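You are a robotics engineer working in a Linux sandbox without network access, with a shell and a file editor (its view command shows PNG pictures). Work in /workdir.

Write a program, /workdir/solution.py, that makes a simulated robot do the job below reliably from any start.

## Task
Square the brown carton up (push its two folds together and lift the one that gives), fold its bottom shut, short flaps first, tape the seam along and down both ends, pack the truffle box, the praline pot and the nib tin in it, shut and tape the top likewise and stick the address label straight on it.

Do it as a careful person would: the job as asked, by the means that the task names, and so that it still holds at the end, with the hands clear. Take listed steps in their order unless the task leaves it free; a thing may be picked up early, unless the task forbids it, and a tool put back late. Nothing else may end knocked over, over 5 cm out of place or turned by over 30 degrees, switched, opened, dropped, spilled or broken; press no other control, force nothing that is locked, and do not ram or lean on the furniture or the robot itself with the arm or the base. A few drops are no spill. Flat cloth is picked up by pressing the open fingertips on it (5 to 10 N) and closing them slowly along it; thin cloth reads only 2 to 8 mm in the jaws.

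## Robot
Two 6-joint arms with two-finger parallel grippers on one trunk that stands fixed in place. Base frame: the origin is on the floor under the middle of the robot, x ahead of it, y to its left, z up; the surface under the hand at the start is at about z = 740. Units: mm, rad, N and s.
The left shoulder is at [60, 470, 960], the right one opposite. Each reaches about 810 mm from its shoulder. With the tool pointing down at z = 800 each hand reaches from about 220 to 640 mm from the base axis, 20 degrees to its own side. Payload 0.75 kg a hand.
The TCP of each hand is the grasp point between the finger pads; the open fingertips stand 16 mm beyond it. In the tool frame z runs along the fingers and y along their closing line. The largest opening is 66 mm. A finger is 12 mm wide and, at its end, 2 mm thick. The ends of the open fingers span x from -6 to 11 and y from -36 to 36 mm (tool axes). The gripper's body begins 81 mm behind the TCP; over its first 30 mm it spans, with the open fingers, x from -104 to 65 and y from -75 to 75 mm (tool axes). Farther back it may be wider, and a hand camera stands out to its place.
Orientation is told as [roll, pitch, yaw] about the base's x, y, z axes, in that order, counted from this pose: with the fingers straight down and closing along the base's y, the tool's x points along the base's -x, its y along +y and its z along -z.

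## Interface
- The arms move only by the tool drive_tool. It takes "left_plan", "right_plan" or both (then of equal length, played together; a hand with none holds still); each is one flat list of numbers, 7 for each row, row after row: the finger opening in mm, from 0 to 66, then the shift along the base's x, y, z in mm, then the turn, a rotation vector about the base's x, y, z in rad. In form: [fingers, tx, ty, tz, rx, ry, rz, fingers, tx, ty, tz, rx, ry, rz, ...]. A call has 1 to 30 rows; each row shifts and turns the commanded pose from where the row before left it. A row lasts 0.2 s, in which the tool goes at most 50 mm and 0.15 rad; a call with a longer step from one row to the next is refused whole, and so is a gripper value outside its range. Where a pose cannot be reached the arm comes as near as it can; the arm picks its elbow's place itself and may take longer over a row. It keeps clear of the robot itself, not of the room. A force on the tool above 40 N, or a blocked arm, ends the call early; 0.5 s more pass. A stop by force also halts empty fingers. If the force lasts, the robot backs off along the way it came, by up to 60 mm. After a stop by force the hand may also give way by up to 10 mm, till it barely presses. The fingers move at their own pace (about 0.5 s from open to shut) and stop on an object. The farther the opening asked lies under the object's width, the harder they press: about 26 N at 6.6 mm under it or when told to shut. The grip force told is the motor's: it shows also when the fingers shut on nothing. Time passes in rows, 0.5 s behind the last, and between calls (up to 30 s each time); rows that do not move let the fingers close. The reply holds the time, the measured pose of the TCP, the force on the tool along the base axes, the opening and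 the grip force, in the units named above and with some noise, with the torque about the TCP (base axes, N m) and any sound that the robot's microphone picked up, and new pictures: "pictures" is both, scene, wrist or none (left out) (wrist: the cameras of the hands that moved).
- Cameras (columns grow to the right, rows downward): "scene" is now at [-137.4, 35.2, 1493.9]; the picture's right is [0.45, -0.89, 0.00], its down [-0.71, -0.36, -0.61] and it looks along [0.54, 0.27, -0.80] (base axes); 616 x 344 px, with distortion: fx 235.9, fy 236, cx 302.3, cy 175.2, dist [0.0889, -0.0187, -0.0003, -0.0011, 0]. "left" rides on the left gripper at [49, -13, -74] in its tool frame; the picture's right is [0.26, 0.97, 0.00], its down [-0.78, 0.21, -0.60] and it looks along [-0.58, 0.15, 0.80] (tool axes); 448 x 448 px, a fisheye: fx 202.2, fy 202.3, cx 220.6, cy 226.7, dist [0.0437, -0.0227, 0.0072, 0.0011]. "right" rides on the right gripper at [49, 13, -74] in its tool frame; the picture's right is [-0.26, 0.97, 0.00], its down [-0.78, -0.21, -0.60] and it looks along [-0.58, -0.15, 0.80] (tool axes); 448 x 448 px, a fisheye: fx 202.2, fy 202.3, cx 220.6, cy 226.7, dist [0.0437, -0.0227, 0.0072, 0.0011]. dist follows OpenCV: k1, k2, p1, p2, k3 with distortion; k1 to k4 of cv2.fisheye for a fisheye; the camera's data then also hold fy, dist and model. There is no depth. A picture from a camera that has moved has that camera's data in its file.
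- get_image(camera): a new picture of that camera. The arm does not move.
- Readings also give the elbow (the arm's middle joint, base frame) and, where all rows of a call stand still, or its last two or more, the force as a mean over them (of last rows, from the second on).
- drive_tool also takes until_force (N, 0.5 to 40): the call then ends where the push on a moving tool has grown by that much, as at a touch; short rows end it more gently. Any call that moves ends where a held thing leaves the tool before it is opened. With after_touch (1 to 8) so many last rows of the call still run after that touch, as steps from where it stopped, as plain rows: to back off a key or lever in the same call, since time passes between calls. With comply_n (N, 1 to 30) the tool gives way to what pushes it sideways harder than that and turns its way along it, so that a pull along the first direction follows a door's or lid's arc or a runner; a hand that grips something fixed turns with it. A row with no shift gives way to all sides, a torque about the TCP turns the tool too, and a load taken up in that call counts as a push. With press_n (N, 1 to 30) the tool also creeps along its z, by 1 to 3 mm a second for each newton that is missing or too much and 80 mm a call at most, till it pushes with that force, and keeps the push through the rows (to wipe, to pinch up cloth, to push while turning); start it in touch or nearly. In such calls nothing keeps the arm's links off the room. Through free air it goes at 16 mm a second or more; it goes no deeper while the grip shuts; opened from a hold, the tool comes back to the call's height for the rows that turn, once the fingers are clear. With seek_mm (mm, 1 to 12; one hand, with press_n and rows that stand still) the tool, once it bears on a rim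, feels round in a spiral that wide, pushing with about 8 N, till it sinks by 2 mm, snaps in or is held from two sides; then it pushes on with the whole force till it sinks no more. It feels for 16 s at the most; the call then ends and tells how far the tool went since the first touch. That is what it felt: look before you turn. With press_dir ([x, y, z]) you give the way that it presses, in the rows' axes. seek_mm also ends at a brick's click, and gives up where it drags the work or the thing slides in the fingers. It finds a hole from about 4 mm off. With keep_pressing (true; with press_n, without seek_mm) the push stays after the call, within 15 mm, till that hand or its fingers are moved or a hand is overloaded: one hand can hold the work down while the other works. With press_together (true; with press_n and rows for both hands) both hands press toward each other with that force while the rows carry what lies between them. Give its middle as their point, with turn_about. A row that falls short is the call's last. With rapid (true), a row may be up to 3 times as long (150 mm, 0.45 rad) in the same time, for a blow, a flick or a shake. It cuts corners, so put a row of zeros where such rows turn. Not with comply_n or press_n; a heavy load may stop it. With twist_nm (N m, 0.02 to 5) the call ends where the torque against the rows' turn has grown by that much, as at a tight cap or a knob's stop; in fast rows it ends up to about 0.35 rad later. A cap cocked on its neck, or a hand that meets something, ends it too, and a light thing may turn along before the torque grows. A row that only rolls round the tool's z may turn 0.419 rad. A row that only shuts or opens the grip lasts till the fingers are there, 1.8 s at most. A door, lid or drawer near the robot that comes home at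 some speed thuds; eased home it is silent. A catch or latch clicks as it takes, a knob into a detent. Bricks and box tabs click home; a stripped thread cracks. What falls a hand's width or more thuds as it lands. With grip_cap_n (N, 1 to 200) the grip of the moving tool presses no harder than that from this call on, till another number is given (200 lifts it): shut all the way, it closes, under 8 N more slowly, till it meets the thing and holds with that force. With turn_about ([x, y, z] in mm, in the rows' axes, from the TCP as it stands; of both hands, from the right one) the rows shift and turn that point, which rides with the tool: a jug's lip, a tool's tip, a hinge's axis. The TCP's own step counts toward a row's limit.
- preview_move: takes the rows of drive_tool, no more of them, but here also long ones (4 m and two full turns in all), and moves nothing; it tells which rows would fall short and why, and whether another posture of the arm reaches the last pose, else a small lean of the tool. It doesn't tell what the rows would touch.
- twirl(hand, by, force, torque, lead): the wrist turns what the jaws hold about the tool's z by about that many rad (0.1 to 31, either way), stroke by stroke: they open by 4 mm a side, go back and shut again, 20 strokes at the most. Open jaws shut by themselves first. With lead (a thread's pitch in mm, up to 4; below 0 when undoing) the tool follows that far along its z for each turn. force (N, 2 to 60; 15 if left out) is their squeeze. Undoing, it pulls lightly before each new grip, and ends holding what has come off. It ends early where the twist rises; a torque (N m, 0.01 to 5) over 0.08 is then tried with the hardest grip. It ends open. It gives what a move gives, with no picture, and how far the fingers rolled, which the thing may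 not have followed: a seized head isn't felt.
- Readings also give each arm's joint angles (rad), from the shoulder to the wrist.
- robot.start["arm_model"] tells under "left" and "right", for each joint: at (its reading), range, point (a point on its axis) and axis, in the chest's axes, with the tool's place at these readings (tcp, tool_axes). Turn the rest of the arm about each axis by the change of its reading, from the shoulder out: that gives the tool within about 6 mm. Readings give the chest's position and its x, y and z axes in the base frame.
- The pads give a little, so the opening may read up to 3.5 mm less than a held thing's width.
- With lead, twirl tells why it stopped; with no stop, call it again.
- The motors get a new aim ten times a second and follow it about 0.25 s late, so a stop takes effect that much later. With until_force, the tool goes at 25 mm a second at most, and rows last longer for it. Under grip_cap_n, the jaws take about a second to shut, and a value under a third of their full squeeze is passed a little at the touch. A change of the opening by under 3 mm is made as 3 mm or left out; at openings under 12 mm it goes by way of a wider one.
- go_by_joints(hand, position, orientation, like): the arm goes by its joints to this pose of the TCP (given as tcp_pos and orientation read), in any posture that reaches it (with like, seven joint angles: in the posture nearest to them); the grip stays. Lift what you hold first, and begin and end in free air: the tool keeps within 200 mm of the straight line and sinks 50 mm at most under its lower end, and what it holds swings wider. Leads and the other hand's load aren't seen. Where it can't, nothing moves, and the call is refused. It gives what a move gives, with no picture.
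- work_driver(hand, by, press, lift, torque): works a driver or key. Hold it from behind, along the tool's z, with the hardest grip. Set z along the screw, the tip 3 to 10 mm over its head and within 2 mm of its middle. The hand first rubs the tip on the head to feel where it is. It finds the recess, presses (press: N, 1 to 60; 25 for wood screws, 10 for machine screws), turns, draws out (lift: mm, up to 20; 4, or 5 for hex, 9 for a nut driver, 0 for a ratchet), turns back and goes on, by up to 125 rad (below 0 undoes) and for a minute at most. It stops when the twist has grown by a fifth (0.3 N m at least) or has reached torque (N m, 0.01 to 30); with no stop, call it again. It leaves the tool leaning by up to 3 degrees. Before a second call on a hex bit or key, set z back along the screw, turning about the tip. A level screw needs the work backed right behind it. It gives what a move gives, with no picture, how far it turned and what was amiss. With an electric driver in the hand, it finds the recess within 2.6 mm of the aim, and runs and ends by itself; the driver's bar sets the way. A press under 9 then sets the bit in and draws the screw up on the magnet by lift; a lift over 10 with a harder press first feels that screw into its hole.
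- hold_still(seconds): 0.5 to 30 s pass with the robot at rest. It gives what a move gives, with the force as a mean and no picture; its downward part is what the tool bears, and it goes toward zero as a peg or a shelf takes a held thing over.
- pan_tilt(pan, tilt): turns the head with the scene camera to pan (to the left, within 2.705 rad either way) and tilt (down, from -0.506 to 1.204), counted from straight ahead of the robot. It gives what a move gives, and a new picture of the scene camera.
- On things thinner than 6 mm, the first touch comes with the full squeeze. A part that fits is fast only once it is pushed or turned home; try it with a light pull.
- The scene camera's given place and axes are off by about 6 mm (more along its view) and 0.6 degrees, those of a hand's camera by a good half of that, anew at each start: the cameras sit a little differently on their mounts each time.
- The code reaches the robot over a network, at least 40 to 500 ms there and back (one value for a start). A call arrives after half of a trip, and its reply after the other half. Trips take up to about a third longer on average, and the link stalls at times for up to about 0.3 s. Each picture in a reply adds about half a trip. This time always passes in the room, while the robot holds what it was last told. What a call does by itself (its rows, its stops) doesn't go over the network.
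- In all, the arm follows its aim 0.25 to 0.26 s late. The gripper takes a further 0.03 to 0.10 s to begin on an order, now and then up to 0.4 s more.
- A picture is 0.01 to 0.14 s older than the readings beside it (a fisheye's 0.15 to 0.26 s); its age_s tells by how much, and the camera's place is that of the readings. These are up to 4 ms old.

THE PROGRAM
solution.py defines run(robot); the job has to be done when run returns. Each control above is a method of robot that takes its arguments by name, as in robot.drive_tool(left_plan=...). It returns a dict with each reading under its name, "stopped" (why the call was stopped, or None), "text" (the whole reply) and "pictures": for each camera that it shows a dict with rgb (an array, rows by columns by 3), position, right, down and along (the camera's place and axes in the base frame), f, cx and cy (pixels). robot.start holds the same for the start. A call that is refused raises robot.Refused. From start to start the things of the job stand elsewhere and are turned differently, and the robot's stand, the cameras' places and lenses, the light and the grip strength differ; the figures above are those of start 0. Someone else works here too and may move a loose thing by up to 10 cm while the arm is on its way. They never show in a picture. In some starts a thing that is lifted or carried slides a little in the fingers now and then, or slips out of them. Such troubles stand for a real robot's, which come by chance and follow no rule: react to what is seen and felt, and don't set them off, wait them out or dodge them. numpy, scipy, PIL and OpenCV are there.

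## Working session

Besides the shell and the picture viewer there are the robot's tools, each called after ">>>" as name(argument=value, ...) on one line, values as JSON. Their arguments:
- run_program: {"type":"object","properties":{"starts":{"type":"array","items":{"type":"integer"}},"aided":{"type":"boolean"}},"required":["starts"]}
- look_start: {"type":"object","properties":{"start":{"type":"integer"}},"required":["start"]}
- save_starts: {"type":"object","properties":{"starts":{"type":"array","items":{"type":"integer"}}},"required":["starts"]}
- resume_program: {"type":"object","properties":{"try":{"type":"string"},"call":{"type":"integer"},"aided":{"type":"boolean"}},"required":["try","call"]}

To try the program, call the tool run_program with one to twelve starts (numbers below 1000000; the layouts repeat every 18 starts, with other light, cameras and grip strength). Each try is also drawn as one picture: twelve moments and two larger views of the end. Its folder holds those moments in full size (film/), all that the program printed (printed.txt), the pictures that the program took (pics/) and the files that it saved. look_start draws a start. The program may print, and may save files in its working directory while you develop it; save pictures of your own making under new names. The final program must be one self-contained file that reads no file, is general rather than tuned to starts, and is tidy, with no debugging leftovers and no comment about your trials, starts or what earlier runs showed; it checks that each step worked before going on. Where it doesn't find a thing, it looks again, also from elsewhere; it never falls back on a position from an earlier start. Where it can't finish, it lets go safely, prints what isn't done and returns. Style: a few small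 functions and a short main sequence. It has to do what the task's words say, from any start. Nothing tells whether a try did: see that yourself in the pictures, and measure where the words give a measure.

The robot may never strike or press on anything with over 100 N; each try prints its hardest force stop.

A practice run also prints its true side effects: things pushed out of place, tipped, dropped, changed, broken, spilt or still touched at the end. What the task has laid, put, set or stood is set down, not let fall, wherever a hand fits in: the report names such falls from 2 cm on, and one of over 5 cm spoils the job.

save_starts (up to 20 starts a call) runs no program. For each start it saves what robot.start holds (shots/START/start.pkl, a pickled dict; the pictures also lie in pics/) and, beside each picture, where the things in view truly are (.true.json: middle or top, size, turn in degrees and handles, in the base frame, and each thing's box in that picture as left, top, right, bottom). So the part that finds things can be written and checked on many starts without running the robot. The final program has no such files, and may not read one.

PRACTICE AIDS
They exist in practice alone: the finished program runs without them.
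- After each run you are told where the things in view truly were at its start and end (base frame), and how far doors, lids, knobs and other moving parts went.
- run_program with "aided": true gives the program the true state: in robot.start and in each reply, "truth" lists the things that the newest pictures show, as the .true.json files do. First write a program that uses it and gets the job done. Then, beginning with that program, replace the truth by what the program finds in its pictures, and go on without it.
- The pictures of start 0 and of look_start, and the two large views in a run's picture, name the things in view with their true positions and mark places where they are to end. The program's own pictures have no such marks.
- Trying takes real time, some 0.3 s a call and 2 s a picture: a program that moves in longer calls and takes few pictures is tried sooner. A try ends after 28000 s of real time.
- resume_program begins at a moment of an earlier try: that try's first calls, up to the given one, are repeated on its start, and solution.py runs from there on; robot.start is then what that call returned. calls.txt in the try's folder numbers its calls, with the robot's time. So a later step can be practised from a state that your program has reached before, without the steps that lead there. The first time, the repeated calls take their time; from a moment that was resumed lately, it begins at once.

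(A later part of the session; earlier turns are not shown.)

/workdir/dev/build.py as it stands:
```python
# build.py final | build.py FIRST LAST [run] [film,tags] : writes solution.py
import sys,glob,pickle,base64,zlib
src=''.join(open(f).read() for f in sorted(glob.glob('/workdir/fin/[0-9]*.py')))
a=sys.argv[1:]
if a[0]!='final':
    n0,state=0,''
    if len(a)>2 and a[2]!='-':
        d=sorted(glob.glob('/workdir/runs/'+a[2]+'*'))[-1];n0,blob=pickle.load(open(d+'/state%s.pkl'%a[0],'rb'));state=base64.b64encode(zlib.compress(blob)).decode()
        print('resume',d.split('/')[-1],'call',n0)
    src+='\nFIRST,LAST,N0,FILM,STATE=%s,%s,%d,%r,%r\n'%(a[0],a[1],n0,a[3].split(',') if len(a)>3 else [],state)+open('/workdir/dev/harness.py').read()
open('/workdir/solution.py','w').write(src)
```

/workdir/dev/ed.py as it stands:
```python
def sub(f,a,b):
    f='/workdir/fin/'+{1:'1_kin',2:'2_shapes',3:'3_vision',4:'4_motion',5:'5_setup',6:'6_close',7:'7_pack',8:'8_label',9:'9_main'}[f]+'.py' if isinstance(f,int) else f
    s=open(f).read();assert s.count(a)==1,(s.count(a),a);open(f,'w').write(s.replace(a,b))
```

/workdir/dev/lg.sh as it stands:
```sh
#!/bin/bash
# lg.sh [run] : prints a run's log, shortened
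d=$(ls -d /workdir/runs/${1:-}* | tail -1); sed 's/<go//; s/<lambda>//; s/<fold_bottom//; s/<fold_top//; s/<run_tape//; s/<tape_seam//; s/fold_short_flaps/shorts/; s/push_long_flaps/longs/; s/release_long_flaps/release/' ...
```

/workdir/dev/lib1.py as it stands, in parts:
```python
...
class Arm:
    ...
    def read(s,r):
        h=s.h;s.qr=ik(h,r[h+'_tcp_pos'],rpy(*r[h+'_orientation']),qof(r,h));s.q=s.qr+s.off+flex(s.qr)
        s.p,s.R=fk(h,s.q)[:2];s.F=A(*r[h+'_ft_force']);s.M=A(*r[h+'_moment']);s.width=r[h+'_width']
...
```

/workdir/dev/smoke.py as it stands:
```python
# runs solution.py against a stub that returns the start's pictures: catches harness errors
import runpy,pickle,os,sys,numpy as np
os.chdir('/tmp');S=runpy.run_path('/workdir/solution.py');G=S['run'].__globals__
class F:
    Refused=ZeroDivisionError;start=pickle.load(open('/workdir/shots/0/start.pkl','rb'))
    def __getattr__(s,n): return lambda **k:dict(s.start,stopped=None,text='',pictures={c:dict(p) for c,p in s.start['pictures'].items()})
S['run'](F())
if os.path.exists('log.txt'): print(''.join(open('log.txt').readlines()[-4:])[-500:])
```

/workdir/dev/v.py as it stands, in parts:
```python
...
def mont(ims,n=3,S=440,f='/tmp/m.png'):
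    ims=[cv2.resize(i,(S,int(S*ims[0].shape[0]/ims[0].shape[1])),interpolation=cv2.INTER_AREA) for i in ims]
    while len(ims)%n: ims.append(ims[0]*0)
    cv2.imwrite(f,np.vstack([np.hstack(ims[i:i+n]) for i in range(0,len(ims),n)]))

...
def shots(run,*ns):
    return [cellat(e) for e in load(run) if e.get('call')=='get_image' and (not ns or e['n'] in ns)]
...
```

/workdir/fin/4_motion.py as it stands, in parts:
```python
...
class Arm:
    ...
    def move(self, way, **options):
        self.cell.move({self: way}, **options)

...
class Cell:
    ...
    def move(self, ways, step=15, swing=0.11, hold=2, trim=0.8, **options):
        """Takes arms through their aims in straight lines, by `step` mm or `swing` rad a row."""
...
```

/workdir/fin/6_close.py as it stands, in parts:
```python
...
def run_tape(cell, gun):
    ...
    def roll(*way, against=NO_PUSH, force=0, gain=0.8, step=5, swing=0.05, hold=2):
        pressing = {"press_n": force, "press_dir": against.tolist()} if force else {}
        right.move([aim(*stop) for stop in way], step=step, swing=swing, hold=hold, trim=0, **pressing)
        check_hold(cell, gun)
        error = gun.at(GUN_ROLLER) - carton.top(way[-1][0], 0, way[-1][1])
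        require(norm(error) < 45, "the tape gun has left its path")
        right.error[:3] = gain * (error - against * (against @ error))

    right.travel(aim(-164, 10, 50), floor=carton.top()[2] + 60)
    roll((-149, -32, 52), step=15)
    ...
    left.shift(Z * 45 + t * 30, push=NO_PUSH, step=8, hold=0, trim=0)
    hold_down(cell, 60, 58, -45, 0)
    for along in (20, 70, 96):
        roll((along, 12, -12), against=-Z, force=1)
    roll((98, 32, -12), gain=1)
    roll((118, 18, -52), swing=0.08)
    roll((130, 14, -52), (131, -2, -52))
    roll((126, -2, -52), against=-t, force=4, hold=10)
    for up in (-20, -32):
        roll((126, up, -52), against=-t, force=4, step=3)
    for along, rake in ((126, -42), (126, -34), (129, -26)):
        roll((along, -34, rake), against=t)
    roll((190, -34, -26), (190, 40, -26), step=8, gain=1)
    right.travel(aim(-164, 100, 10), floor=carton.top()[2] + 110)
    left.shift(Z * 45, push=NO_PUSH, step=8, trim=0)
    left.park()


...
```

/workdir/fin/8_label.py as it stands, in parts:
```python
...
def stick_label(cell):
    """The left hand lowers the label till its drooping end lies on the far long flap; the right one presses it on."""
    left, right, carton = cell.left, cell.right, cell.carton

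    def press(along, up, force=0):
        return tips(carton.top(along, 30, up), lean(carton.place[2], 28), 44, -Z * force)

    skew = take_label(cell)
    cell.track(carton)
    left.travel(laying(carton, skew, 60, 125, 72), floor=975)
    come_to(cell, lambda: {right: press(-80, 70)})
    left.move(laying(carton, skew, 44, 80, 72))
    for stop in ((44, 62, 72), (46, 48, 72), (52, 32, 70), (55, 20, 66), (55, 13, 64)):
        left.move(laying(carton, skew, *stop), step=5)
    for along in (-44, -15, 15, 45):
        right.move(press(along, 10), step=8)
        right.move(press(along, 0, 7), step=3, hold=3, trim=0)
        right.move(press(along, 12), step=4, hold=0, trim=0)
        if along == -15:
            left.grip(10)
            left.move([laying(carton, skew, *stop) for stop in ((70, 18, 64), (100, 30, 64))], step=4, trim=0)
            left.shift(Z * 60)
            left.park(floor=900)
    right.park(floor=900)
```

View /workdir/runs/073_start0/film.png

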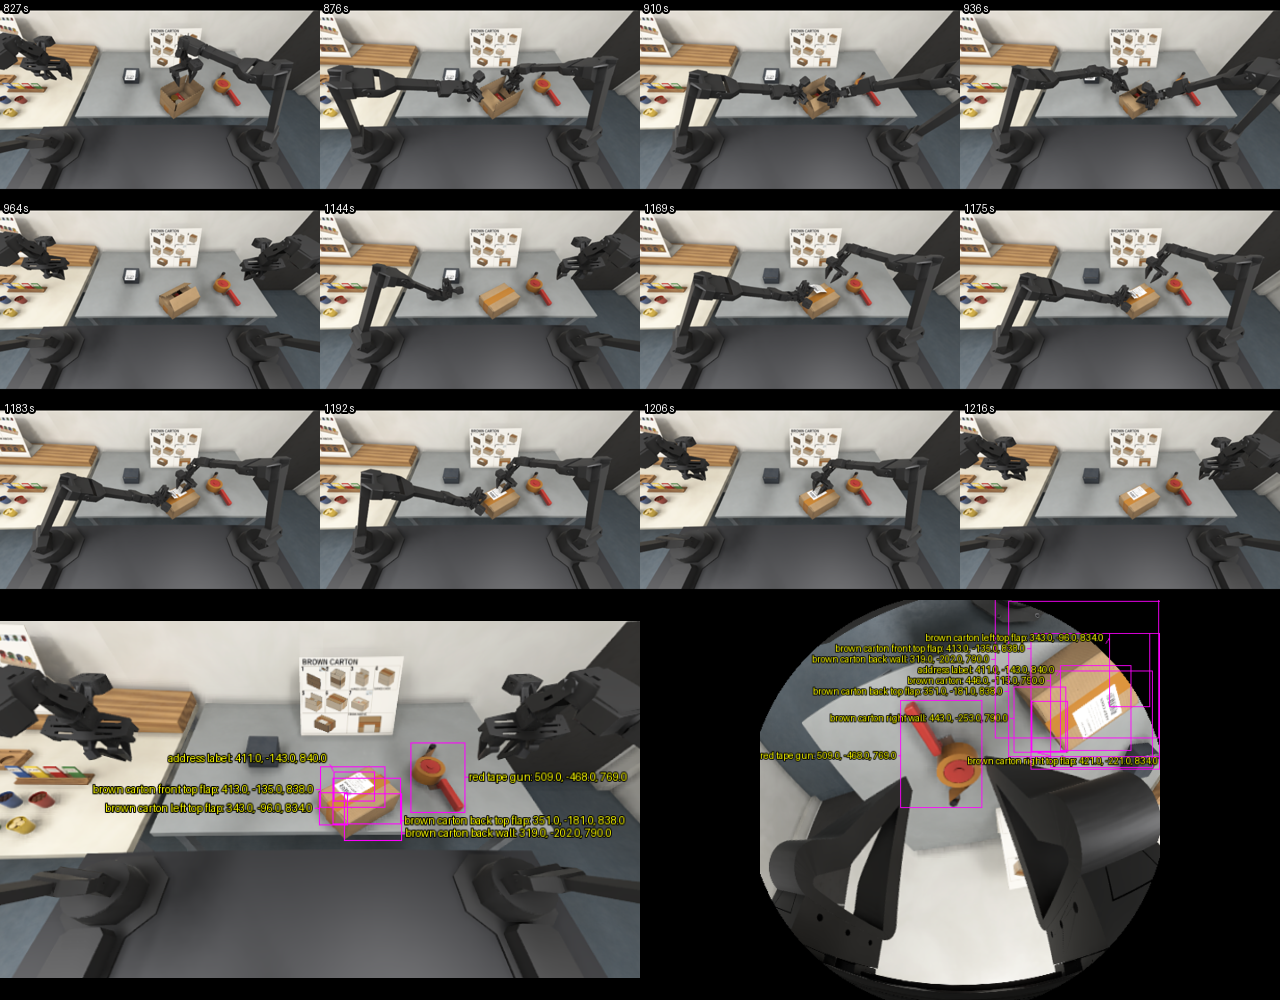

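```bash
cd /workdir && dev/lg.sh 073 | awk '/== step 12/{p=1} p' | cut -c1-130; cat runs/073_start0/printed.txt | tail -30 | cut -c1-250
```

```text
== step 12 sticking the label on call 544 cpu 4
545 travel<take_label L[512,195,840] e[0,-2,-2] F[-3,4,2] w23.7 | btf=90 ftf=90 ltf=90 lw=88 rtf=90 [383,-158,123,88,790]
  546 fit l address label [615,195,0] q 74 err [-0.1 -5.4 -0.5] z815
547 take_label<stick_label L[534,195,816] e[0,-1,-1] F[-3,2,4] w23.7 | btf=90 ftf=90 ltf=90 lw=88 rtf=90 [383,-158,123,88,790]
548 take_label<stick_label L[559,196,816] e[-1,1,-1] F[-5,4,4] w23.7 | btf=90 ftf=90 ltf=90 lw=88 rtf=90 [383,-158,123,88,790]
549 take_label<stick_label L[560,195,818] e[0,0,1] F[-12,6,10] w2.6 | btf=90 ftf=90 ltf=90 lw=88 rtf=90 [383,-158,123,88,790]
550 take_label<stick_label L[472,196,869] e[2,0,2] F[5,-5,-5] w0.0 | btf=90 fbf=90 ftf=90 ltf=90 lw=88 rtf=90 [383,-158,123,88,790
551 take_label<stick_label L[470,196,932] e[0,0,5] F[0,2,-3] w0.0 | btf=90 fbf=90 ftf=90 ltf=90 lw=88 rtf=90 [383,-158,123,88,790]
  552 fit s carton [384,-161,123,87] q 93 err [ 1.1 -3.  -0.2 -0.7] z790
553 travel<stick_label L[375,-96,965] e[-1,-2,0] F[-2,5,1] w0.0 | btf=90 ftf=90 ltf=90 lw=88 rtf=90 [383,-158,123,88,790]
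554 travel<come_to R[456,-218,924] e[-1,0,-1] F[-7,-2,0] w43.7 
  555 fit s carton [384,-161,123,87] q 78 err [ 0.8 -3.  -0.2 -0.8] z790
556 stick_label L[384,-108,919] e[-1,0,-1] F[-4,6,2] w0.0 | btf=90 ftf=90 ltf=90 lw=88 rtf=90 [383,-158,123,88,790]
557 stick_label L[386,-107,903] e[0,0,1] F[-2,3,4] w0.0 | btf=90 ftf=90 ltf=90 lw=88 rtf=90 [383,-158,123,88,790]
558 stick_label L[385,-106,888] e[1,0,0] F[0,-1,3] w0.0 | btf=90 ftf=90 ltf=90 lw=88 rtf=90 [383,-158,123,88,790]
559 stick_label L[382,-101,873] e[1,0,1] F[0,-1,2] w0.0 | btf=90 ftf=90 lbf=90 ltf=90 lw=88 rtf=90 [383,-158,123,88,790]
560 stick_label L[380,-97,858] e[1,2,-2] F[-2,6,3] w0.0 | btf=90 ftf=90 lbf=90 ltf=90 lw=88 rtf=90 [382,-157,123,88,790]
561 stick_label L[381,-98,856] e[1,1,3] F[-4,8,4] w0.0 | btf=90 ftf=90 lbf=90 ltf=90 lw=88 rtf=90 [382,-158,123,88,790]
562 stick_label R[437,-189,862] e[0,-1,-2] F[1,1,2] w43.7 | btf=90 ftf=90 lbf=90 ltf=90 lw=88 rtf=90 [382,-158,123,88,790]
563 stick_label R[437,-190,858] e[0,-2,4] F[-3,-2,22] w43.7 | btf=90 ftf=90 lbf=90 ltf=90 lw=88 rtf=90 [382,-158,123,88,790]
564 stick_label R[436,-188,864] e[-1,0,-2] F[1,0,-4] w43.7 | btf=90 ftf=90 lbf=90 ltf=90 lw=88 rtf=90 [382,-158,123,88,790]
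565 stick_label R[421,-163,863] e[0,0,-1] F[8,4,-3] w43.7 | btf=90 ftf=90 lbf=90 ltf=90 lw=88 rtf=90 [382,-158,123,88,790]
566 stick_label R[421,-166,859] e[0,-2,5] F[-4,-3,21] w43.4 | btf=90 ftf=90 lbf=90 ltf=90 lw=88 rtf=90 [382,-158,123,88,790]
567 stick_label R[420,-164,866] e[-1,0,-1] F[1,1,-4] w43.7 | btf=90 ftf=90 lbf=90 ltf=90 lw=88 rtf=90 [382,-158,123,88,790]
568 stick_label L[380,-98,852] e[1,1,-1] F[-2,6,3] w10.1 | btf=90 ftf=90 lbf=90 ltf=90 lw=88 rtf=90 [382,-158,123,88,790]
569 stick_label L[354,-63,866] e[-1,-2,-4] F[5,-8,-4] w10.1 | btf=90 fbf=90 ftf=90 ltf=90 lw=88 rtf=90 [382,-158,123,88,790]
570 stick_label L[352,-63,927] e[-3,-2,-3] F[0,-1,-5] w10.1 | btf=90 fbf=90 ftf=90 lbf=90 ltf=90 lw=88 rtf=90 [382,-158,123,88,790
571 travel<park L[320,432,1066] e[0,2,6] F[5,-2,3] w10.1 
572 stick_label R[405,-138,867] e[0,0,2] F[3,2,-2] w43.7 | btf=90 fbf=90 ftf=90 lbf=90 ltf=90 lw=88 [382,-159,122,88,790]
573 stick_label R[405,-141,859] e[0,-2,5] F[-5,-4,24] w43.4 | btf=90 fbf=90 ftf=90 lbf=90 ltf=90 lw=88 [382,-159,122,88,790]
574 stick_label R[405,-138,865] e[0,0,-1] F[4,2,-4] w43.7 | btf=90 fbf=90 ftf=90 lbf=90 ltf=90 lw=88 [382,-159,122,88,790]
575 stick_label R[390,-113,866] e[2,0,2] F[-3,-2,1] w43.7 | btf=90 fbf=90 ftf=90 lbf=90 ltf=90 lw=88 [382,-159,122,88,790]
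576 stick_label R[390,-114,859] e[2,-1,5] F[3,2,23] w43.7 | btf=90 fbf=90 ftf=90 lbf=90 ltf=90 lw=88 [382,-159,122,88,790]
577 stick_label R[387,-115,862] e[-2,-2,-4] F[1,2,-4] w43.7 | btf=90 fbf=90 ftf=90 lbf=90 ltf=90 lw=88 [382,-159,122,88,790]
578 travel<park R[317,-432,1064] e[-3,-2,4] F[5,1,2] w43.7 
== end call 578 cpu 5
```

```bash
cd /workdir && dev/lg.sh 073 | awk '/== step 11/{p=1} /== step 12/{p=0} p' | grep -E "held|>>|tape |fit" | cut -c1-100 | tail -42
```

```text
      held [98] slip [0,0,1,3,0,0] roller [-129,0,-38] vs truth [-3,3,0]
      held [98] slip [-1,0,1,3,0,1] roller [-127,-1,-40] vs truth [-3,2,-1]
   >> heard: rip
      held [98] slip [-1,0,2,3,0,0] roller [-127,1,-18] vs truth [-3,2,0]
   >> heard: rip
      held [100] slip [-1,0,2,3,0,0] roller [-108,2,17] vs truth [-4,1,0]
      held [94] slip [0,1,0,4,0,-1] roller [-106,4,14] vs truth [-3,2,1]
      held [94] slip [0,1,0,4,0,0] roller [-102,-3,12] vs truth [-3,2,1]
   >> heard: rip
      held [100] slip [0,1,0,4,0,0] roller [-75,-1,12] vs truth [-4,1,1]
   >> heard: rip, rip
      held [100] slip [0,1,1,4,0,0] roller [-38,-6,12] vs truth [-5,1,2]
494 run_tape L[356,-118,893] e[0,1,-6] F[5,-10,-4] w66.0 
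   >> heard: rip, rip
      held [96] slip [0,0,1,3,0,0] roller [19,-1,12] vs truth [-4,1,2]
   >> heard: rip
      held [100] slip [0,0,1,4,0,0] roller [70,0,12] vs truth [-6,1,1]
   >> heard: rip
      held [100] slip [0,0,1,3,0,0] roller [95,-1,12] vs truth [-6,2,1]
      held [100] slip [0,0,1,4,0,0] roller [103,10,24] vs truth [-5,2,2]
      held [100] slip [0,0,1,4,0,0] roller [115,-3,22] vs truth [-4,0,3]
      held [100] slip [0,0,1,4,0,0] roller [129,-3,-1] vs truth [-5,0,3]
   >> heard: rip
      held [100] slip [0,0,-2,3,0,0] roller [122,1,-14] vs truth [-6,0,3]
   >> heard: rip, rip
      held [98] slip [0,0,-4,2,0,0] roller [121,2,-38] vs truth [-8,-1,3]
      held [100] slip [0,0,-4,2,0,0] roller [122,2,-39] vs truth [-6,-1,3]
   >> heard: rip
      held [100] slip [0,0,-4,2,0,0] roller [121,0,-22] vs truth [-7,1,2]
   >> heard: snap
      held [94] slip [0,0,-4,2,0,0] roller [124,0,-24] vs truth [-6,1,1]
      held [100] slip [1,-1,-4,2,0,0] roller [127,0,-22] vs truth [-6,0,1]
      held [100] slip [0,-3,1,4,0,1] roller [147,6,34] vs truth [-3,1,2]
526 run_tape L[402,-67,893] e[0,0,-6] F[2,-2,-4] w0.0 
      held [65] slip [0,2,2,3,0,-1] roller [-423,-52,-6] vs truth [1,2,-3]
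  536 fit s carton [383,-160,123,88] q 98 err [ 0.5 -2.3 -0.2  0.2] z790 flaps [82,81] btf=90 ftf=90
    tape scene [74,72,68,72,69,71,72,73,71,71,71,71,74,77,69]
538 travel<check_tape L[281,-1,870] e[0,0,0] F[-2,5,2] w66.0 
    tape left [109,82,61,60,58,59,56,57,61,61,60,57,52]
541 travel<check_tape R[490,-308,888] e[1,9,2] F[-6,0,1] w65.8 
542 travel<check_tape R[484,-318,872] e[-2,3,2] F[-7,-1,1] w65.8 
    tape right [71,72,58,48,47,50,47,46,5,-1,1,4,51]
```

```bash
cd /workdir
python3 - <<'E'
exec(open('/workdir/dev/ed.py').read())
sub(6,"""        right.error[:3] = gain * (error - against * (against @ error))
""","""        right.error[:3] = gain * (error - against * (against @ error))
        return way[-1][1] + error[2]
""")
sub(6,"""    for up in (-20, -32):
        roll((126, up, -52), against=-t, force=4, step=3)
""","""    for up in (-12, -22, -32, -36):
        if roll((126, up, -52), against=-t, force=4, step=3) < -31:
            break
""")
sub(8,"right.move(press(along, 0, 7), step=3","right.move(press(along, 4, 7), step=3")
sub(8,"right.move(press(along, 10), step=8)","right.move(press(along, 14), step=8)")
sub(8,"right.move(press(along, 12), step=4","right.move(press(along, 16), step=4")
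E
python3 dev/build.py 0 12 && python3 dev/smoke.py | tail -3
```

```text
== end call 96 cpu 13
```

>>> run_program(starts=[1,2,3,6], aided=true)

```text
start 1: the program ran to its end; ended at 532 s after 247 calls; force stops 0; side effects: none; picture: runs/074_start1/film.png
truly, at the start (base frame, mm): truffle box middle [495.0, 131.0, 757.0], turned 169.0 degrees; brown carton inside top [438.0, -55.0, 818.0], turned -90.0 degrees; praline pot middle [369.0, 118.0, 773.0], turned -7.0 degrees; nib tin middle [342.0, 278.0, 776.0], turned -19.0 degrees; address label middle [615.0, 200.0, 815.0], turned -90.0 degrees; brown carton left bottom flap middle [398.0, -20.0, 748.0], turned to 0.0 degrees (shut 90.0, open 0.0); label feeder middle [641.0, 200.0, 777.0], turned -90.0 degrees; brown carton left wall middle [480.0, -20.0, 748.0], turned to 2.0 degrees (shut 90.0, open 0.0); brown carton front bottom flap middle [394.0, -55.0, 742.0], turned to 0.0 degrees (shut 90.0, open 0.0); brown carton back bottom flap middle [394.0, -205.0, 751.0], turned to 0.0 degrees (shut 90.0, open 0.0); brown carton left top flap middle [562.0, -20.0, 748.0], turned to 0.0 degrees (shut 90.0, open 0.0); brown carton back wall middle [480.0, -205.0, 751.0], turned to 178.0 degrees (shut 90.0, open 0.0); brown carton front top flap middle [566.0, -55.0, 742.0], turned to 0.0 degrees (shut 90.0, open 0.0)
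truly, at the end (base frame, mm): brown carton middle [349.0, -188.0, 864.0], turned -54.0 degrees; truffle box middle [495.0, 131.0, 757.0], turned 169.0 degrees; brown carton inside top [412.0, -143.0, 906.0], turned -54.0 degrees; praline pot middle [369.0, 118.0, 773.0], turned -7.0 degrees; nib tin middle [342.0, 278.0, 776.0], turned -19.0 degrees; address label middle [615.0, 200.0, 815.0], turned -90.0 degrees; brown carton right bottom flap middle [458.0, -205.0, 908.0], turned to 90.0 degrees (shut 90.0, open 0.0); brown carton front bottom flap middle [380.0, -166.0, 912.0], turned to 90.2 degrees (shut 90.0, open 0.0); brown carton right wall middle [479.0, -237.0, 864.0], turned to 87.5 degrees (shut 90.0, open 0.0); brown carton back bottom flap middle [447.0, -126.0, 912.0], turned to 90.3 degrees (shut 90.0, open 0.0); red tape gun middle [505.0, -524.0, 769.0], turned 10.0 degrees; brown carton right top flap middle [479.0, -237.0, 782.0], turned to -0.0 degrees (shut 90.0, open 0.0); brown carton front top flap middle [350.0, -188.0, 778.0], turned to 1.1 degrees (shut 90.0, open 0.0); brown carton left bottom flap middle [369.0, -87.0, 908.0], turned to 90.0 degrees (shut 90.0, open 0.0); brown carton back wall middle [478.0, -104.0, 864.0], turned to 92.5 degrees (shut 90.0, open 0.0); brown carton left wall middle [349.0, -55.0, 864.0], turned to 87.5 degrees (shut 90.0, open 0.0)
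truly, parts that move: brown carton left bottom flap turns from 90 (shut) to 0 (open) degrees: 0 at the start, 0 to 147.5 on the way, 90 at the end; brown carton left wall turns from 90 (shut) to 0 (open) degrees: 2 at the start, 2 to 135 on the way, 87.5 at the end; brown carton front bottom flap turns from 90 (shut) to 0 (open) degrees: 0 at the start, -0.8 to 90.3 on the way, 90.2 at the end; brown carton back bottom flap turns from 90 (shut) to 0 (open) degrees: 0 at the start, -1.6 to 90.3 on the way, 90.3 at the end; brown carton left top flap turns from 90 (shut) to 0 (open) degrees: 0 at the start, 0 to 0 on the way, -0 at the end; brown carton back wall turns from 90 (shut) to 0 (open) degrees: 178 at the start, 45 to 178 on the way, 92.5 at the end; brown carton front top flap turns from 90 (shut) to 0 (open) degrees: 0 at the start, -0.3 to 3.2 on the way, 1.1 at the end; brown carton back top flap turns from 90 (shut) to 0 (open) degrees: 0 at the start, -0.6 to 1.9 on the way, 1.7 at the end
abort

start 2: the program ran to its end; ended at 359 s after 147 calls; force stops 0; side effects: none; picture: runs/074_start2/film.png
truly, at the start (base frame, mm): truffle box middle [585.0, 83.0, 757.0], turned -62.0 degrees; brown carton inside top [469.0, -113.0, 818.0], turned -89.0 degrees; praline pot middle [472.0, 274.0, 773.0], turned 31.0 degrees; nib tin middle [414.0, 148.0, 776.0], turned 168.0 degrees; address label middle [616.0, 263.0, 815.0], turned -122.0 degrees; brown carton front bottom flap middle [425.0, -114.0, 742.0], turned to 0.0 degrees (shut 90.0, open 0.0); brown carton left bottom flap middle [429.0, -79.0, 748.0], turned to 0.0 degrees (shut 90.0, open 0.0); brown carton back bottom flap middle [427.0, -264.0, 751.0], turned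 to 0.0 degrees (shut 90.0, open 0.0); brown carton left wall middle [511.0, -78.0, 748.0], turned to 2.0 degrees (shut 90.0, open 0.0); brown carton back wall middle [514.0, -263.0, 751.0], turned to 178.0 degrees (shut 90.0, open 0.0); label feeder middle [638.0, 249.0, 777.0], turned -122.0 degrees; brown carton left top flap middle [594.0, -77.0, 748.0], turned to 0.0 degrees (shut 90.0, open 0.0); brown carton front top flap middle [598.0, -112.0, 742.0], turned to 0.0 degrees (shut 90.0, open 0.0); brown carton back top flap middle [600.0, -262.0, 751.0], turned to 0.0 degrees (shut 90.0, open 0.0)
truly, at the end (base frame, mm): brown carton middle [337.0, -208.0, 864.0], turned -75.0 degrees; truffle box middle [585.0, 83.0, 757.0], turned -62.0 degrees; brown carton inside top [411.0, -189.0, 906.0], turned -75.0 degrees; praline pot middle [472.0, 274.0, 773.0], turned 31.0 degrees; nib tin middle [414.0, 148.0, 776.0], turned 168.0 degrees; address label middle [616.0, 263.0, 815.0], turned -122.0 degrees; brown carton front bottom flap middle [336.0, -208.0, 950.0], turned to -0.1 degrees (shut 90.0, open 0.0); brown carton left bottom flap middle [391.0, -121.0, 910.0], turned to 87.3 degrees (shut 90.0, open 0.0); brown carton right bottom flap middle [432.0, -263.0, 907.0], turned to 92.5 degrees (shut 90.0, open 0.0); brown carton left wall middle [383.0, -84.0, 864.0], turned to 87.4 degrees (shut 90.0, open 0.0); brown carton back bottom flap middle [487.0, -175.0, 950.0], turned to -0.9 degrees (shut 90.0, open 0.0); brown carton front top flap middle [337.0, -208.0, 778.0], turned to 0.9 degrees (shut 90.0, open 0.0); brown carton back wall middle [487.0, -176.0, 864.0], turned to 92.6 degrees (shut 90.0, open 0.0); brown carton left top flap middle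 [383.0, -84.0, 782.0], turned to 0.0 degrees (shut 90.0, open 0.0); brown carton back top flap middle [486.0, -176.0, 778.0], turned to 0.8 degrees (shut 90.0, open 0.0); red tape gun middle [558.0, -443.0, 769.0], turned 17.0 degrees
truly, parts that move: brown carton front bottom flap turns from 90 (shut) to 0 (open) degrees: 0 at the start, -0.1 to 0.1 on the way, -0.1 at the end; brown carton left bottom flap turns from 90 (shut) to 0 (open) degrees: 0 at the start, 0 to 146.4 on the way, 87.3 at the end; brown carton back bottom flap turns from 90 (shut) to 0 (open) degrees: 0 at the start, -0.9 to 0.3 on the way, -0.9 at the end; brown carton left wall turns from 90 (shut) to 0 (open) degrees: 2 at the start, 2 to 135 on the way, 87.4 at the end; brown carton back wall turns from 90 (shut) to 0 (open) degrees: 178 at the start, 45 to 178 on the way, 92.6 at the end; brown carton left top flap turns from 90 (shut) to 0 (open) degrees: 0 at the start, 0 to 0 on the way, 0 at the end; brown carton front top flap turns from 90 (shut) to 0 (open) degrees: 0 at the start, 0 to 1.5 on the way, 0.9 at the end; brown carton back top flap turns from 90 (shut) to 0 (open) degrees: 0 at the start, -1.6 to 1.1 on the way, 0.8 at the end
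abort

start 3: the program ran to its end; ended at 360 s after 145 calls; force stops 0; side effects: none; picture: runs/074_start3/film.png
truly, at the start (base frame, mm): brown carton middle [437.0, -92.0, 742.0], turned -69.0 degrees; truffle box middle [464.0, 281.0, 757.0], turned 29.0 degrees; brown carton inside top [398.0, -107.0, 818.0], turned -69.0 degrees; praline pot middle [399.0, 171.0, 773.0], turned 175.0 degrees; nib tin middle [342.0, 308.0, 776.0], turned 168.0 degrees; address label middle [641.0, 169.0, 815.0], turned -61.0 degrees; brown carton left bottom flap middle [348.0, -89.0, 748.0], turned to 0.0 degrees (shut 90.0, open 0.0); brown carton front bottom flap middle [357.0, -123.0, 742.0], turned to 0.0 degrees (shut 90.0, open 0.0); brown carton left wall middle [425.0, -59.0, 748.0], turned to 2.0 degrees (shut 90.0, open 0.0); brown carton left top flap middle [501.0, -30.0, 748.0], turned to 0.0 degrees (shut 90.0, open 0.0); label feeder middle [664.0, 182.0, 777.0], turned -61.0 degrees; brown carton back bottom flap middle [411.0, -263.0, 751.0], turned to 0.0 degrees (shut 90.0, open 0.0); brown carton front top flap middle [518.0, -61.0, 742.0], turned to 0.0 degrees (shut 90.0, open 0.0); brown carton back wall middle [491.0, -232.0, 751.0], turned to 178.0 degrees (shut 90.0, open 0.0); brown carton back top flap middle [572.0, -201.0, 751.0], turned to 0.0 degrees (shut 90.0, open 0.0)
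truly, at the end (base frame, mm): brown carton middle [327.0, -215.0, 864.0], turned -71.0 degrees; truffle box middle [464.0, 281.0, 757.0], turned 29.0 degrees; brown carton inside top [400.0, -190.0, 906.0], turned -71.0 degrees; praline pot middle [399.0, 171.0, 773.0], turned 175.0 degrees; nib tin middle [342.0, 308.0, 776.0], turned 168.0 degrees; address label middle [641.0, 169.0, 815.0], turned -61.0 degrees; brown carton front bottom flap middle [327.0, -215.0, 950.0], turned to 0.2 degrees (shut 90.0, open 0.0); brown carton left bottom flap middle [375.0, -124.0, 909.0], turned to 88.5 degrees (shut 90.0, open 0.0); brown carton right bottom flap middle [426.0, -262.0, 908.0], turned to 89.8 degrees (shut 90.0, open 0.0); brown carton left wall middle [364.0, -87.0, 864.0], turned to 87.7 degrees (shut 90.0, open 0.0); brown carton back bottom flap middle [474.0, -170.0, 950.0], turned to -0.1 degrees (shut 90.0, open 0.0); brown carton front top flap middle [328.0, -215.0, 778.0], turned to 0.9 degrees (shut 90.0, open 0.0); brown carton back wall middle [474.0, -170.0, 864.0], turned to 92.3 degrees (shut 90.0, open 0.0); brown carton left top flap middle [364.0, -87.0, 782.0], turned to 0.0 degrees (shut 90.0, open 0.0); brown carton back top flap middle [474.0, -170.0, 778.0], turned to 0.6 degrees (shut 90.0, open 0.0)
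truly, parts that move: brown carton left bottom flap turns from 90 (shut) to 0 (open) degrees: 0 at the start, 0 to 148.2 on the way, 88.5 at the end; brown carton front bottom flap turns from 90 (shut) to 0 (open) degrees: 0 at the start, 0 to 0.2 on the way, 0.2 at the end; brown carton left wall turns from 90 (shut) to 0 (open) degrees: 2 at the start, 2 to 135 on the way, 87.7 at the end; brown carton left top flap turns from 90 (shut) to 0 (open) degrees: 0 at the start, 0 to 0 on the way, 0 at the end; brown carton back bottom flap turns from 90 (shut) to 0 (open) degrees: 0 at the start, -0.7 to 0 on the way, -0.1 at the end; brown carton front top flap turns from 90 (shut) to 0 (open) degrees: 0 at the start, 0 to 1.2 on the way, 0.9 at the end; brown carton back wall turns from 90 (shut) to 0 (open) degrees: 178 at the start, 45 to 178 on the way, 92.3 at the end; brown carton back top flap turns from 90 (shut) to 0 (open) degrees: 0 at the start, -0.3 to 1.1 on the way, 0.6 at the end
abort

start 6: the program ran to its end; ended at 321 s after 147 calls; force stops 0; side effects: none; picture: runs/074_start6/film.png
truly, at the start (base frame, mm): brown carton middle [395.0, -111.0, 742.0], turned -66.0 degrees; truffle box middle [475.0, 250.0, 757.0], turned 8.0 degrees; brown carton inside top [356.0, -128.0, 818.0], turned -66.0 degrees; praline pot middle [395.0, 113.0, 773.0], turned 51.0 degrees; nib tin middle [267.0, 304.0, 776.0], turned -92.0 degrees; address label middle [569.0, 57.0, 815.0], turned -67.0 degrees; brown carton left bottom flap middle [305.0, -112.0, 748.0], turned to 0.0 degrees (shut 90.0, open 0.0); brown carton front bottom flap middle [316.0, -146.0, 742.0], turned to 0.0 degrees (shut 90.0, open 0.0); brown carton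 left wall middle [380.0, -79.0, 748.0], turned to 2.0 degrees (shut 90.0, open 0.0); brown carton back bottom flap middle [376.0, -283.0, 751.0], turned to 0.0 degrees (shut 90.0, open 0.0); brown carton left top flap middle [456.0, -46.0, 748.0], turned to 0.0 degrees (shut 90.0, open 0.0); brown carton front top flap middle [474.0, -76.0, 742.0], turned to 0.0 degrees (shut 90.0, open 0.0); brown carton back wall middle [455.0, -248.0, 751.0], turned to 178.0 degrees (shut 90.0, open 0.0); brown carton back top flap middle [534.0, -213.0, 751.0], turned to 0.0 degrees (shut 90.0, open 0.0); label feeder middle [593.0, 67.0, 777.0], turned -67.0 degrees
truly, at the end (base frame, mm): brown carton middle [334.0, -212.0, 864.0], turned -62.0 degrees; truffle box middle [475.0, 250.0, 757.0], turned 8.0 degrees; brown carton inside top [402.0, -175.0, 906.0], turned -62.0 degrees; praline pot middle [395.0, 113.0, 773.0], turned 51.0 degrees; nib tin middle [267.0, 304.0, 776.0], turned -92.0 degrees; address label middle [569.0, 57.0, 815.0], turned -67.0 degrees; brown carton front bottom flap middle [335.0, -212.0, 950.0], turned to 0.5 degrees (shut 90.0, open 0.0); brown carton left bottom flap middle [367.0, -114.0, 910.0], turned to 87.6 degrees (shut 90.0, open 0.0); brown carton right bottom flap middle [440.0, -242.0, 910.0], turned to 87.7 degrees (shut 90.0, open 0.0); brown carton left wall middle [350.0, -80.0, 864.0], turned to 87.4 degrees (shut 90.0, open 0.0); brown carton back bottom flap middle [472.0, -144.0, 950.0], turned to 0.3 degrees (shut 90.0, open 0.0); brown carton front top flap middle [334.0, -212.0, 778.0], turned to 0.3 degrees (shut 90.0, open 0.0); brown carton back wall middle [472.0, -144.0, 864.0], turned to 92.6 degrees (shut 90.0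, open 0.0); brown carton left top flap middle [350.0, -80.0, 782.0], turned to -0.0 degrees (shut 90.0, open 0.0); brown carton right top flap middle [456.0, -276.0, 782.0], turned to 0.0 degrees (shut 90.0, open 0.0); brown carton back top flap middle [472.0, -144.0, 778.0], turned to 0.3 degrees (shut 90.0, open 0.0)
truly, parts that move: brown carton left bottom flap turns from 90 (shut) to 0 (open) degrees: 0 at the start, 0 to 147.4 on the way, 87.6 at the end; brown carton front bottom flap turns from 90 (shut) to 0 (open) degrees: 0 at the start, 0 to 0.6 on the way, 0.5 at the end; brown carton left wall turns from 90 (shut) to 0 (open) degrees: 2 at the start, 2 to 135 on the way, 87.4 at the end; brown carton back bottom flap turns from 90 (shut) to 0 (open) degrees: 0 at the start, 0 to 0.3 on the way, 0.3 at the end; brown carton left top flap turns from 90 (shut) to 0 (open) degrees: 0 at the start, 0 to 0 on the way, -0 at the end; brown carton front top flap turns from 90 (shut) to 0 (open) degrees: 0 at the start, 0 to 0.6 on the way, 0.3 at the end; brown carton back wall turns from 90 (shut) to 0 (open) degrees: 178 at the start, 45 to 178 on the way, 92.6 at the end; brown carton back top flap turns from 90 (shut) to 0 (open) degrees: 0 at the start, -0.2 to 0.4 on the way, 0.3 at the end
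abort
```

```bash
cd /workdir; for s in 1 2 3 6; do echo "--- $s"; dev/lg.sh 074_start$s | grep -v "^  File\|\^\^\|^$\|~~" | tail -7 | cut -c1-140; done; dev/lg.sh 074_start2 | awk '/== step 4/{p=1} p' | grep -E "fit|crease" | cut -c1-110 | head -34
```

```text
--- 1
    raise Trouble(complaint)
<run_path>.Trouble: the tape does not run down the right end
ABORT py", line 1091, in check_tape
    require(taped, f"the tape does not run down the {arm.hand} end")
    raise Trouble(complaint)
<run_path>.Trouble: the tape does not run down the right end
== end call 247 cpu 14
--- 2
    require(min(margin(q) for q, *_ in track) > 0, f"the {arm.hand} arm cannot reach its aim")
    raise Trouble(complaint)
<run_path>.Trouble: the left arm cannot reach its aim
ABORT (margin(q) for q, *_ in track) > 0, f"the {arm.hand} arm cannot reach its aim")
    raise Trouble(complaint)
<run_path>.Trouble: the left arm cannot reach its aim
== end call 147 cpu 14
--- 3
    require(min(margin(q) for q, *_ in track) > 0, f"the {arm.hand} arm cannot reach its aim")
    raise Trouble(complaint)
<run_path>.Trouble: the left arm cannot reach its aim
ABORT (margin(q) for q, *_ in track) > 0, f"the {arm.hand} arm cannot reach its aim")
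    raise Trouble(complaint)
<run_path>.Trouble: the left arm cannot reach its aim
== end call 145 cpu 13
--- 6
    require(min(margin(q) for q, *_ in track) > 0, f"the {arm.hand} arm cannot reach its aim")
    raise Trouble(complaint)
<run_path>.Trouble: the left arm cannot reach its aim
ABORT (margin(q) for q, *_ in track) > 0, f"the {arm.hand} arm cannot reach its aim")
    raise Trouble(complaint)
<run_path>.Trouble: the left arm cannot reach its aim
== end call 147 cpu 16
  117 fit s carton [407,-185,106,93] q 94 err [-2.6  1.5  2.   5.6] z864
  130 fit s carton [407,-184,108,93] q 87 err [-2.1  2.2  1.8  5.1] z864
131 crease R[378,-94,924] e[1,0,0] F[-2,-2,4] w59.6 
132 crease R[377,-93,899] e[0,1,2] F[1,2,6] w59.5 
133 crease R[379,-97,897] e[0,1,0] F[7,9,2] w50.6 
134 crease R[376,-89,895] e[0,-3,-2] F[-6,-7,1] w22.4 
136 crease R[379,-97,895] e[0,-1,-2] F[8,9,0] w54.4 
137 crease R[377,-98,989] e[-1,-2,-5] F[1,0,-4] w54.4 
  139 fit s carton [410,-185,106,93] q 88 err [-0.8  1.4  1.1  5.7] z864
140 crease R[438,-273,925] e[0,3,1] F[1,2,6] w58.6 
141 crease R[439,-277,897] e[1,-2,0] F[1,0,6] w58.4 
142 crease R[436,-273,896] e[-1,-1,-1] F[-3,-1,3] w50.4 
143 crease R[438,-282,896] e[-1,2,-1] F[8,4,-2] w22.2 
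145 crease R[437,-275,896] e[0,-1,-1] F[-5,-3,1] w54.2 
146 crease R[435,-273,992] e[-2,0,-2] F[1,1,-5] w54.2 
```

```bash
cd /workdir && for s in 2 6; do dev/lg.sh 074_start$s | awk '/== step 2/{p=1} /== step 4/{p=0} p' | grep -E "fit|stand_on|>>" | cut -c1-130; done; for s in 1 3; do dev/lg.sh 074_start$s | awk '/== step 3/{p=1} /== step 4/{p=0} p' | grep -E "fit|>>" | cut -c1-130; done; for s in 1 2 3 6; do dev/lg.sh 074_start$s | awk '/== step 4/{p=1} p' | grep -E "fit" | head -3; done
```

```text
  65 fit s carton [511,-186,91,2] q 93 
  67 fit s carton [511,-185,91,2] q 95 err [-1.3  2.3  0.   0. ] z746
  73 fit s carton [413,-173,99,2] q 99 
  75 fit s carton [413,-172,98,2] q 99 err [-1.9  1.5  0.2  0. ] z746
  81 fit s carton [400,-172,88,2] q 100 
  84 fit s carton [399,-172,88,2] q 100 err [-2.5  1.3  0.3  0. ] z746
  96 fit s carton [413,-210,87,100] q 86 err [ 2.1 -3.5 -0.4  0.7] z822
  103 fit s carton [417,-188,88,91] q 92 err [-1.8  2.1  0.3 -0.9] z819
104 travel<stand_on_end R[272,-180,1010] e[3,1,4] F[0,1,2] w60.0 
  105 fit s carton [417,-186,87,93] q 72 err [-2.4  4.9 -0.6  0.5] z819
106 stand_on_end R[266,-180,917] e[1,1,-3] F[1,1,-1] w60.0 
107 stand_on_end R[364,-185,894] e[0,0,-2] F[-1,-3,4] w60.0 
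108 stand_on_end R[364,-184,895] e[0,1,-1] F[-1,-3,3] w2.5 
109 stand_on_end R[469,-102,959] e[0,0,2] F[-11,-10,-5] w2.5 
110 stand_on_end R[470,-101,935] e[1,0,3] F[12,10,1] w2.5 
111 stand_on_end R[470,-101,921] e[1,0,4] F[5,5,0] w2.5 
112 stand_on_end R[470,-101,920] e[1,0,3] F[5,4,2] w39.5 
  114 fit s carton [412,-174,128,87] q 7 err [ 2.7 12.5 23.4 -0.7] z864
  114 fit s carton [407,-185,107,92] q 95 err [-2.2  0.9  2.4  4.9] z864
  64 fit s carton [421,-178,114,2] q 99 err [-4.   1.7  0.   0. ] z746
  66 fit s carton [421,-178,114,2] q 99 err [-4.   1.9  0.   0. ] z746
  73 fit s carton [386,-194,93,2] q 99 err [-4.1  1.5  0.   0. ] z747
  75 fit s carton [387,-193,93,2] q 99 err [-3.8  1.6 -0.1  0. ] z746
  81 fit s carton [379,-192,87,2] q 99 err [-3.8  1.5  0.   0. ] z746
  84 fit s carton [379,-193,87,2] q 99 err [-3.7  1.4 -0.1  0. ] z746
  96 fit s carton [383,-206,83,99] q 93 err [-0.7 -0.2 -0.3 -0.5] z822
  103 fit s carton [379,-195,83,91] q 90 err [-2.3  3.6  0.3 -1.1] z819
104 travel<stand_on_end R[236,-173,1008] e[4,1,2] F[0,-6,0] w60.1 
  105 fit s carton [377,-197,82,94] q 89 err [-4.7  1.2 -0.   1.5] z819
106 stand_on_end R[230,-172,919] e[1,1,-1] F[0,3,2] w60.1 
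107 stand_on_end R[327,-186,894] e[0,0,-2] F[-2,-4,4] w60.1 
108 stand_on_end R[327,-186,896] e[0,0,0] F[0,-2,2] w2.6 
109 stand_on_end R[470,-102,960] e[0,0,3] F[-11,-9,-4] w2.6 
110 stand_on_end R[469,-101,931] e[0,0,-1] F[9,7,1] w2.6 
111 stand_on_end R[469,-102,922] e[0,0,5] F[0,1,1] w2.6 
112 stand_on_end R[469,-102,920] e[0,0,3] F[-5,-4,0] w39.5 
  114 fit s carton [399,-171,118,92] q 92 err [-4.5  2.2  0.9  3.6] z864
  97 fit s carton [414,-182,81,88] q 76 err [-3.1  5.8 -0.3 -3.6] z819
  106 fit s carton [409,-145,127,92] q 93 err [-4.7  2.1  0.   4.2] z864
  100 fit s carton [425,-194,93,92] q 91 err [ 1.8  5.5  0.4 -0.4] z819
  110 fit s carton [398,-185,110,92] q 94 err [1.6 4.7 0.5 4.5] z864
  109 fit s carton [409,-145,127,92] q 90 err [-4.3  1.6  0.   4.4] z864
  122 fit s carton [410,-145,128,94] q 96 err [-5.1  2.5  0.   6.5] z864
  131 fit s carton [406,-142,127,93] q 98 err [-4.   1.9 -0.2  5.6] z864
  117 fit s carton [407,-185,106,93] q 94 err [-2.6  1.5  2.   5.6] z864
  130 fit s carton [407,-184,108,93] q 87 err [-2.1  2.2  1.8  5.1] z864
  139 fit s carton [410,-185,106,93] q 88 err [-0.8  1.4  1.1  5.7] z864
  113 fit s carton [398,-185,110,92] q 95 err [1.8 5.  0.2 4.6] z864
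  126 fit s carton [400,-185,110,92] q 95 err [2.7 5.3 0.5 3.3] z864
  136 fit s carton [403,-181,110,92] q 98 err [1.8 4.9 0.3 4.4] z864
  117 fit s carton [400,-171,118,92] q 89 err [-4.2  2.3  0.5  4.1] z864
  130 fit s carton [400,-172,118,92] q 91 err [-3.1  3.   0.5  4.7] z864
  139 fit s carton [399,-171,119,93] q 94 err [-4.7  2.9  1.   5.3] z864
```

```bash
cd /workdir && dev/lg.sh 074_start1 | awk '/== step 5/{p=1} p' | grep -E "held|>>|tape |fit" | cut -c1-100 | sed 's/  */ /g; s/ held //; s/vs truth//' | awk 'NR<16 || NR>24' | head -40
cat > /tmp/a.py <<'E'
exec(open('/workdir/dev/v.py').read())
S=shots('074_start1')[-3:]
mont([cv2.resize(v.picture['rgb'][:,:,::-1][(slice(120,260),slice(270,410)) if v.name=='scene' else slice(None)],(448,448),interpolation=cv2.INTER_CUBIC) for c,v in S],3,400)
E
python3 /tmp/a.py
```

```text
 163 fit r tape gun [501,-463,11] q 71 err [-2.7 3.4 1.2] z769
[100] slip [0,-1,2,1,0,-3] roller [-415,-2,-99]  [9,-1,0]
 170 fit s carton [410,-146,126,93] q 93 err [-3.6 2. 0.2 5.3] z864
 173 fit s carton [410,-146,125,93] q 102 err [-3.4 2.5 -0.3 5.2] z864
[100] slip [0,-1,1,2,0,-2] roller [-147,-9,-21]  [3,4,-2]
[100] slip [0,-1,1,2,0,-2] roller [-131,-3,-39]  [3,3,-3]
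[100] slip [-1,-1,1,1,0,-2] roller [-125,-1,-39]  [5,3,-1]
 >> heard: rip
[100] slip [0,-1,2,1,0,-2] roller [-126,1,-16]  [4,2,0]
 >> heard: rip
[100] slip [-1,-2,3,1,0,-2] roller [-102,2,15]  [3,2,-1]
[98] slip [0,-2,1,2,0,-3] roller [-111,5,13]  [1,1,0]
[98] slip [0,-2,1,2,0,-3] roller [-104,-2,11]  [0,2,0]
[100] slip [0,-2,1,2,0,-2] roller [-76,0,11]  [-1,2,-1]
 >> heard: rip, rip
[100] slip [0,-4,1,2,0,-2] roller [120,-2,26]  [-1,2,4]
[100] slip [0,-4,1,2,0,-2] roller [131,-1,-4]  [1,3,4]
[100] slip [0,-5,-4,0,0,-2] roller [122,4,-16]  [-2,3,4]
 >> heard: rip
[100] slip [1,-5,-4,0,0,-2] roller [121,2,-17]  [-2,3,3]
[100] slip [1,-5,-5,1,0,-2] roller [122,1,-24]  [-1,3,3]
[100] slip [1,-5,-5,1,0,-2] roller [122,1,-32]  [-2,3,3]
 >> heard: snap
[100] slip [2,-6,-5,0,0,-2] roller [125,-1,-31]  [-1,3,1]
[100] slip [2,-6,-5,0,0,-2] roller [129,-1,-29]  [-1,4,1]
[100] slip [2,-6,-5,0,0,-2] roller [133,-1,-29]  [-1,4,0]
[100] slip [-1,-1,-3,0,0,-2] roller [153,-9,35]  [-3,2,1]
229 run_tape L[426,-50,968] e[1,1,-6] F[1,-1,-5] w0.0 
[100] slip [-1,-1,2,-2,0,-3] roller [-458,28,-72]  [9,-1,-1]
 239 fit s carton [410,-144,126,93] q 97 err [-3.3 2.3 -0. 5.4] z864 flaps [89,80] bbf=90 fbf=90
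 tape scene [77,72,76,70,76,73,79,78,75,75,77,80,79,76,74]
241 travel<check_tape L[298,9,944] e[-1,-1,0] F[-3,6,1] w65.6 
 tape left [111,110,78,71,71,72,74,45,0,1,1,-1,1]
244 travel<check_tape R[530,-299,965] e[0,-1,0] F[-9,-1,0] w66.0 
245 travel<check_tape R[519,-298,943] e[-2,1,-1] F[-10,-2,-1] w66.0 
 tape right [68,60,59,31,1,0,-1,4,-3,0,-2,-1,0]
 require(taped, f"the tape does not run down the {arm.hand} end")
<run_path>.Trouble: the tape does not run down the right end
 require(taped, f"the tape does not run down the {arm.hand} end")
<run_path>.Trouble: the tape does not run down the right end
```

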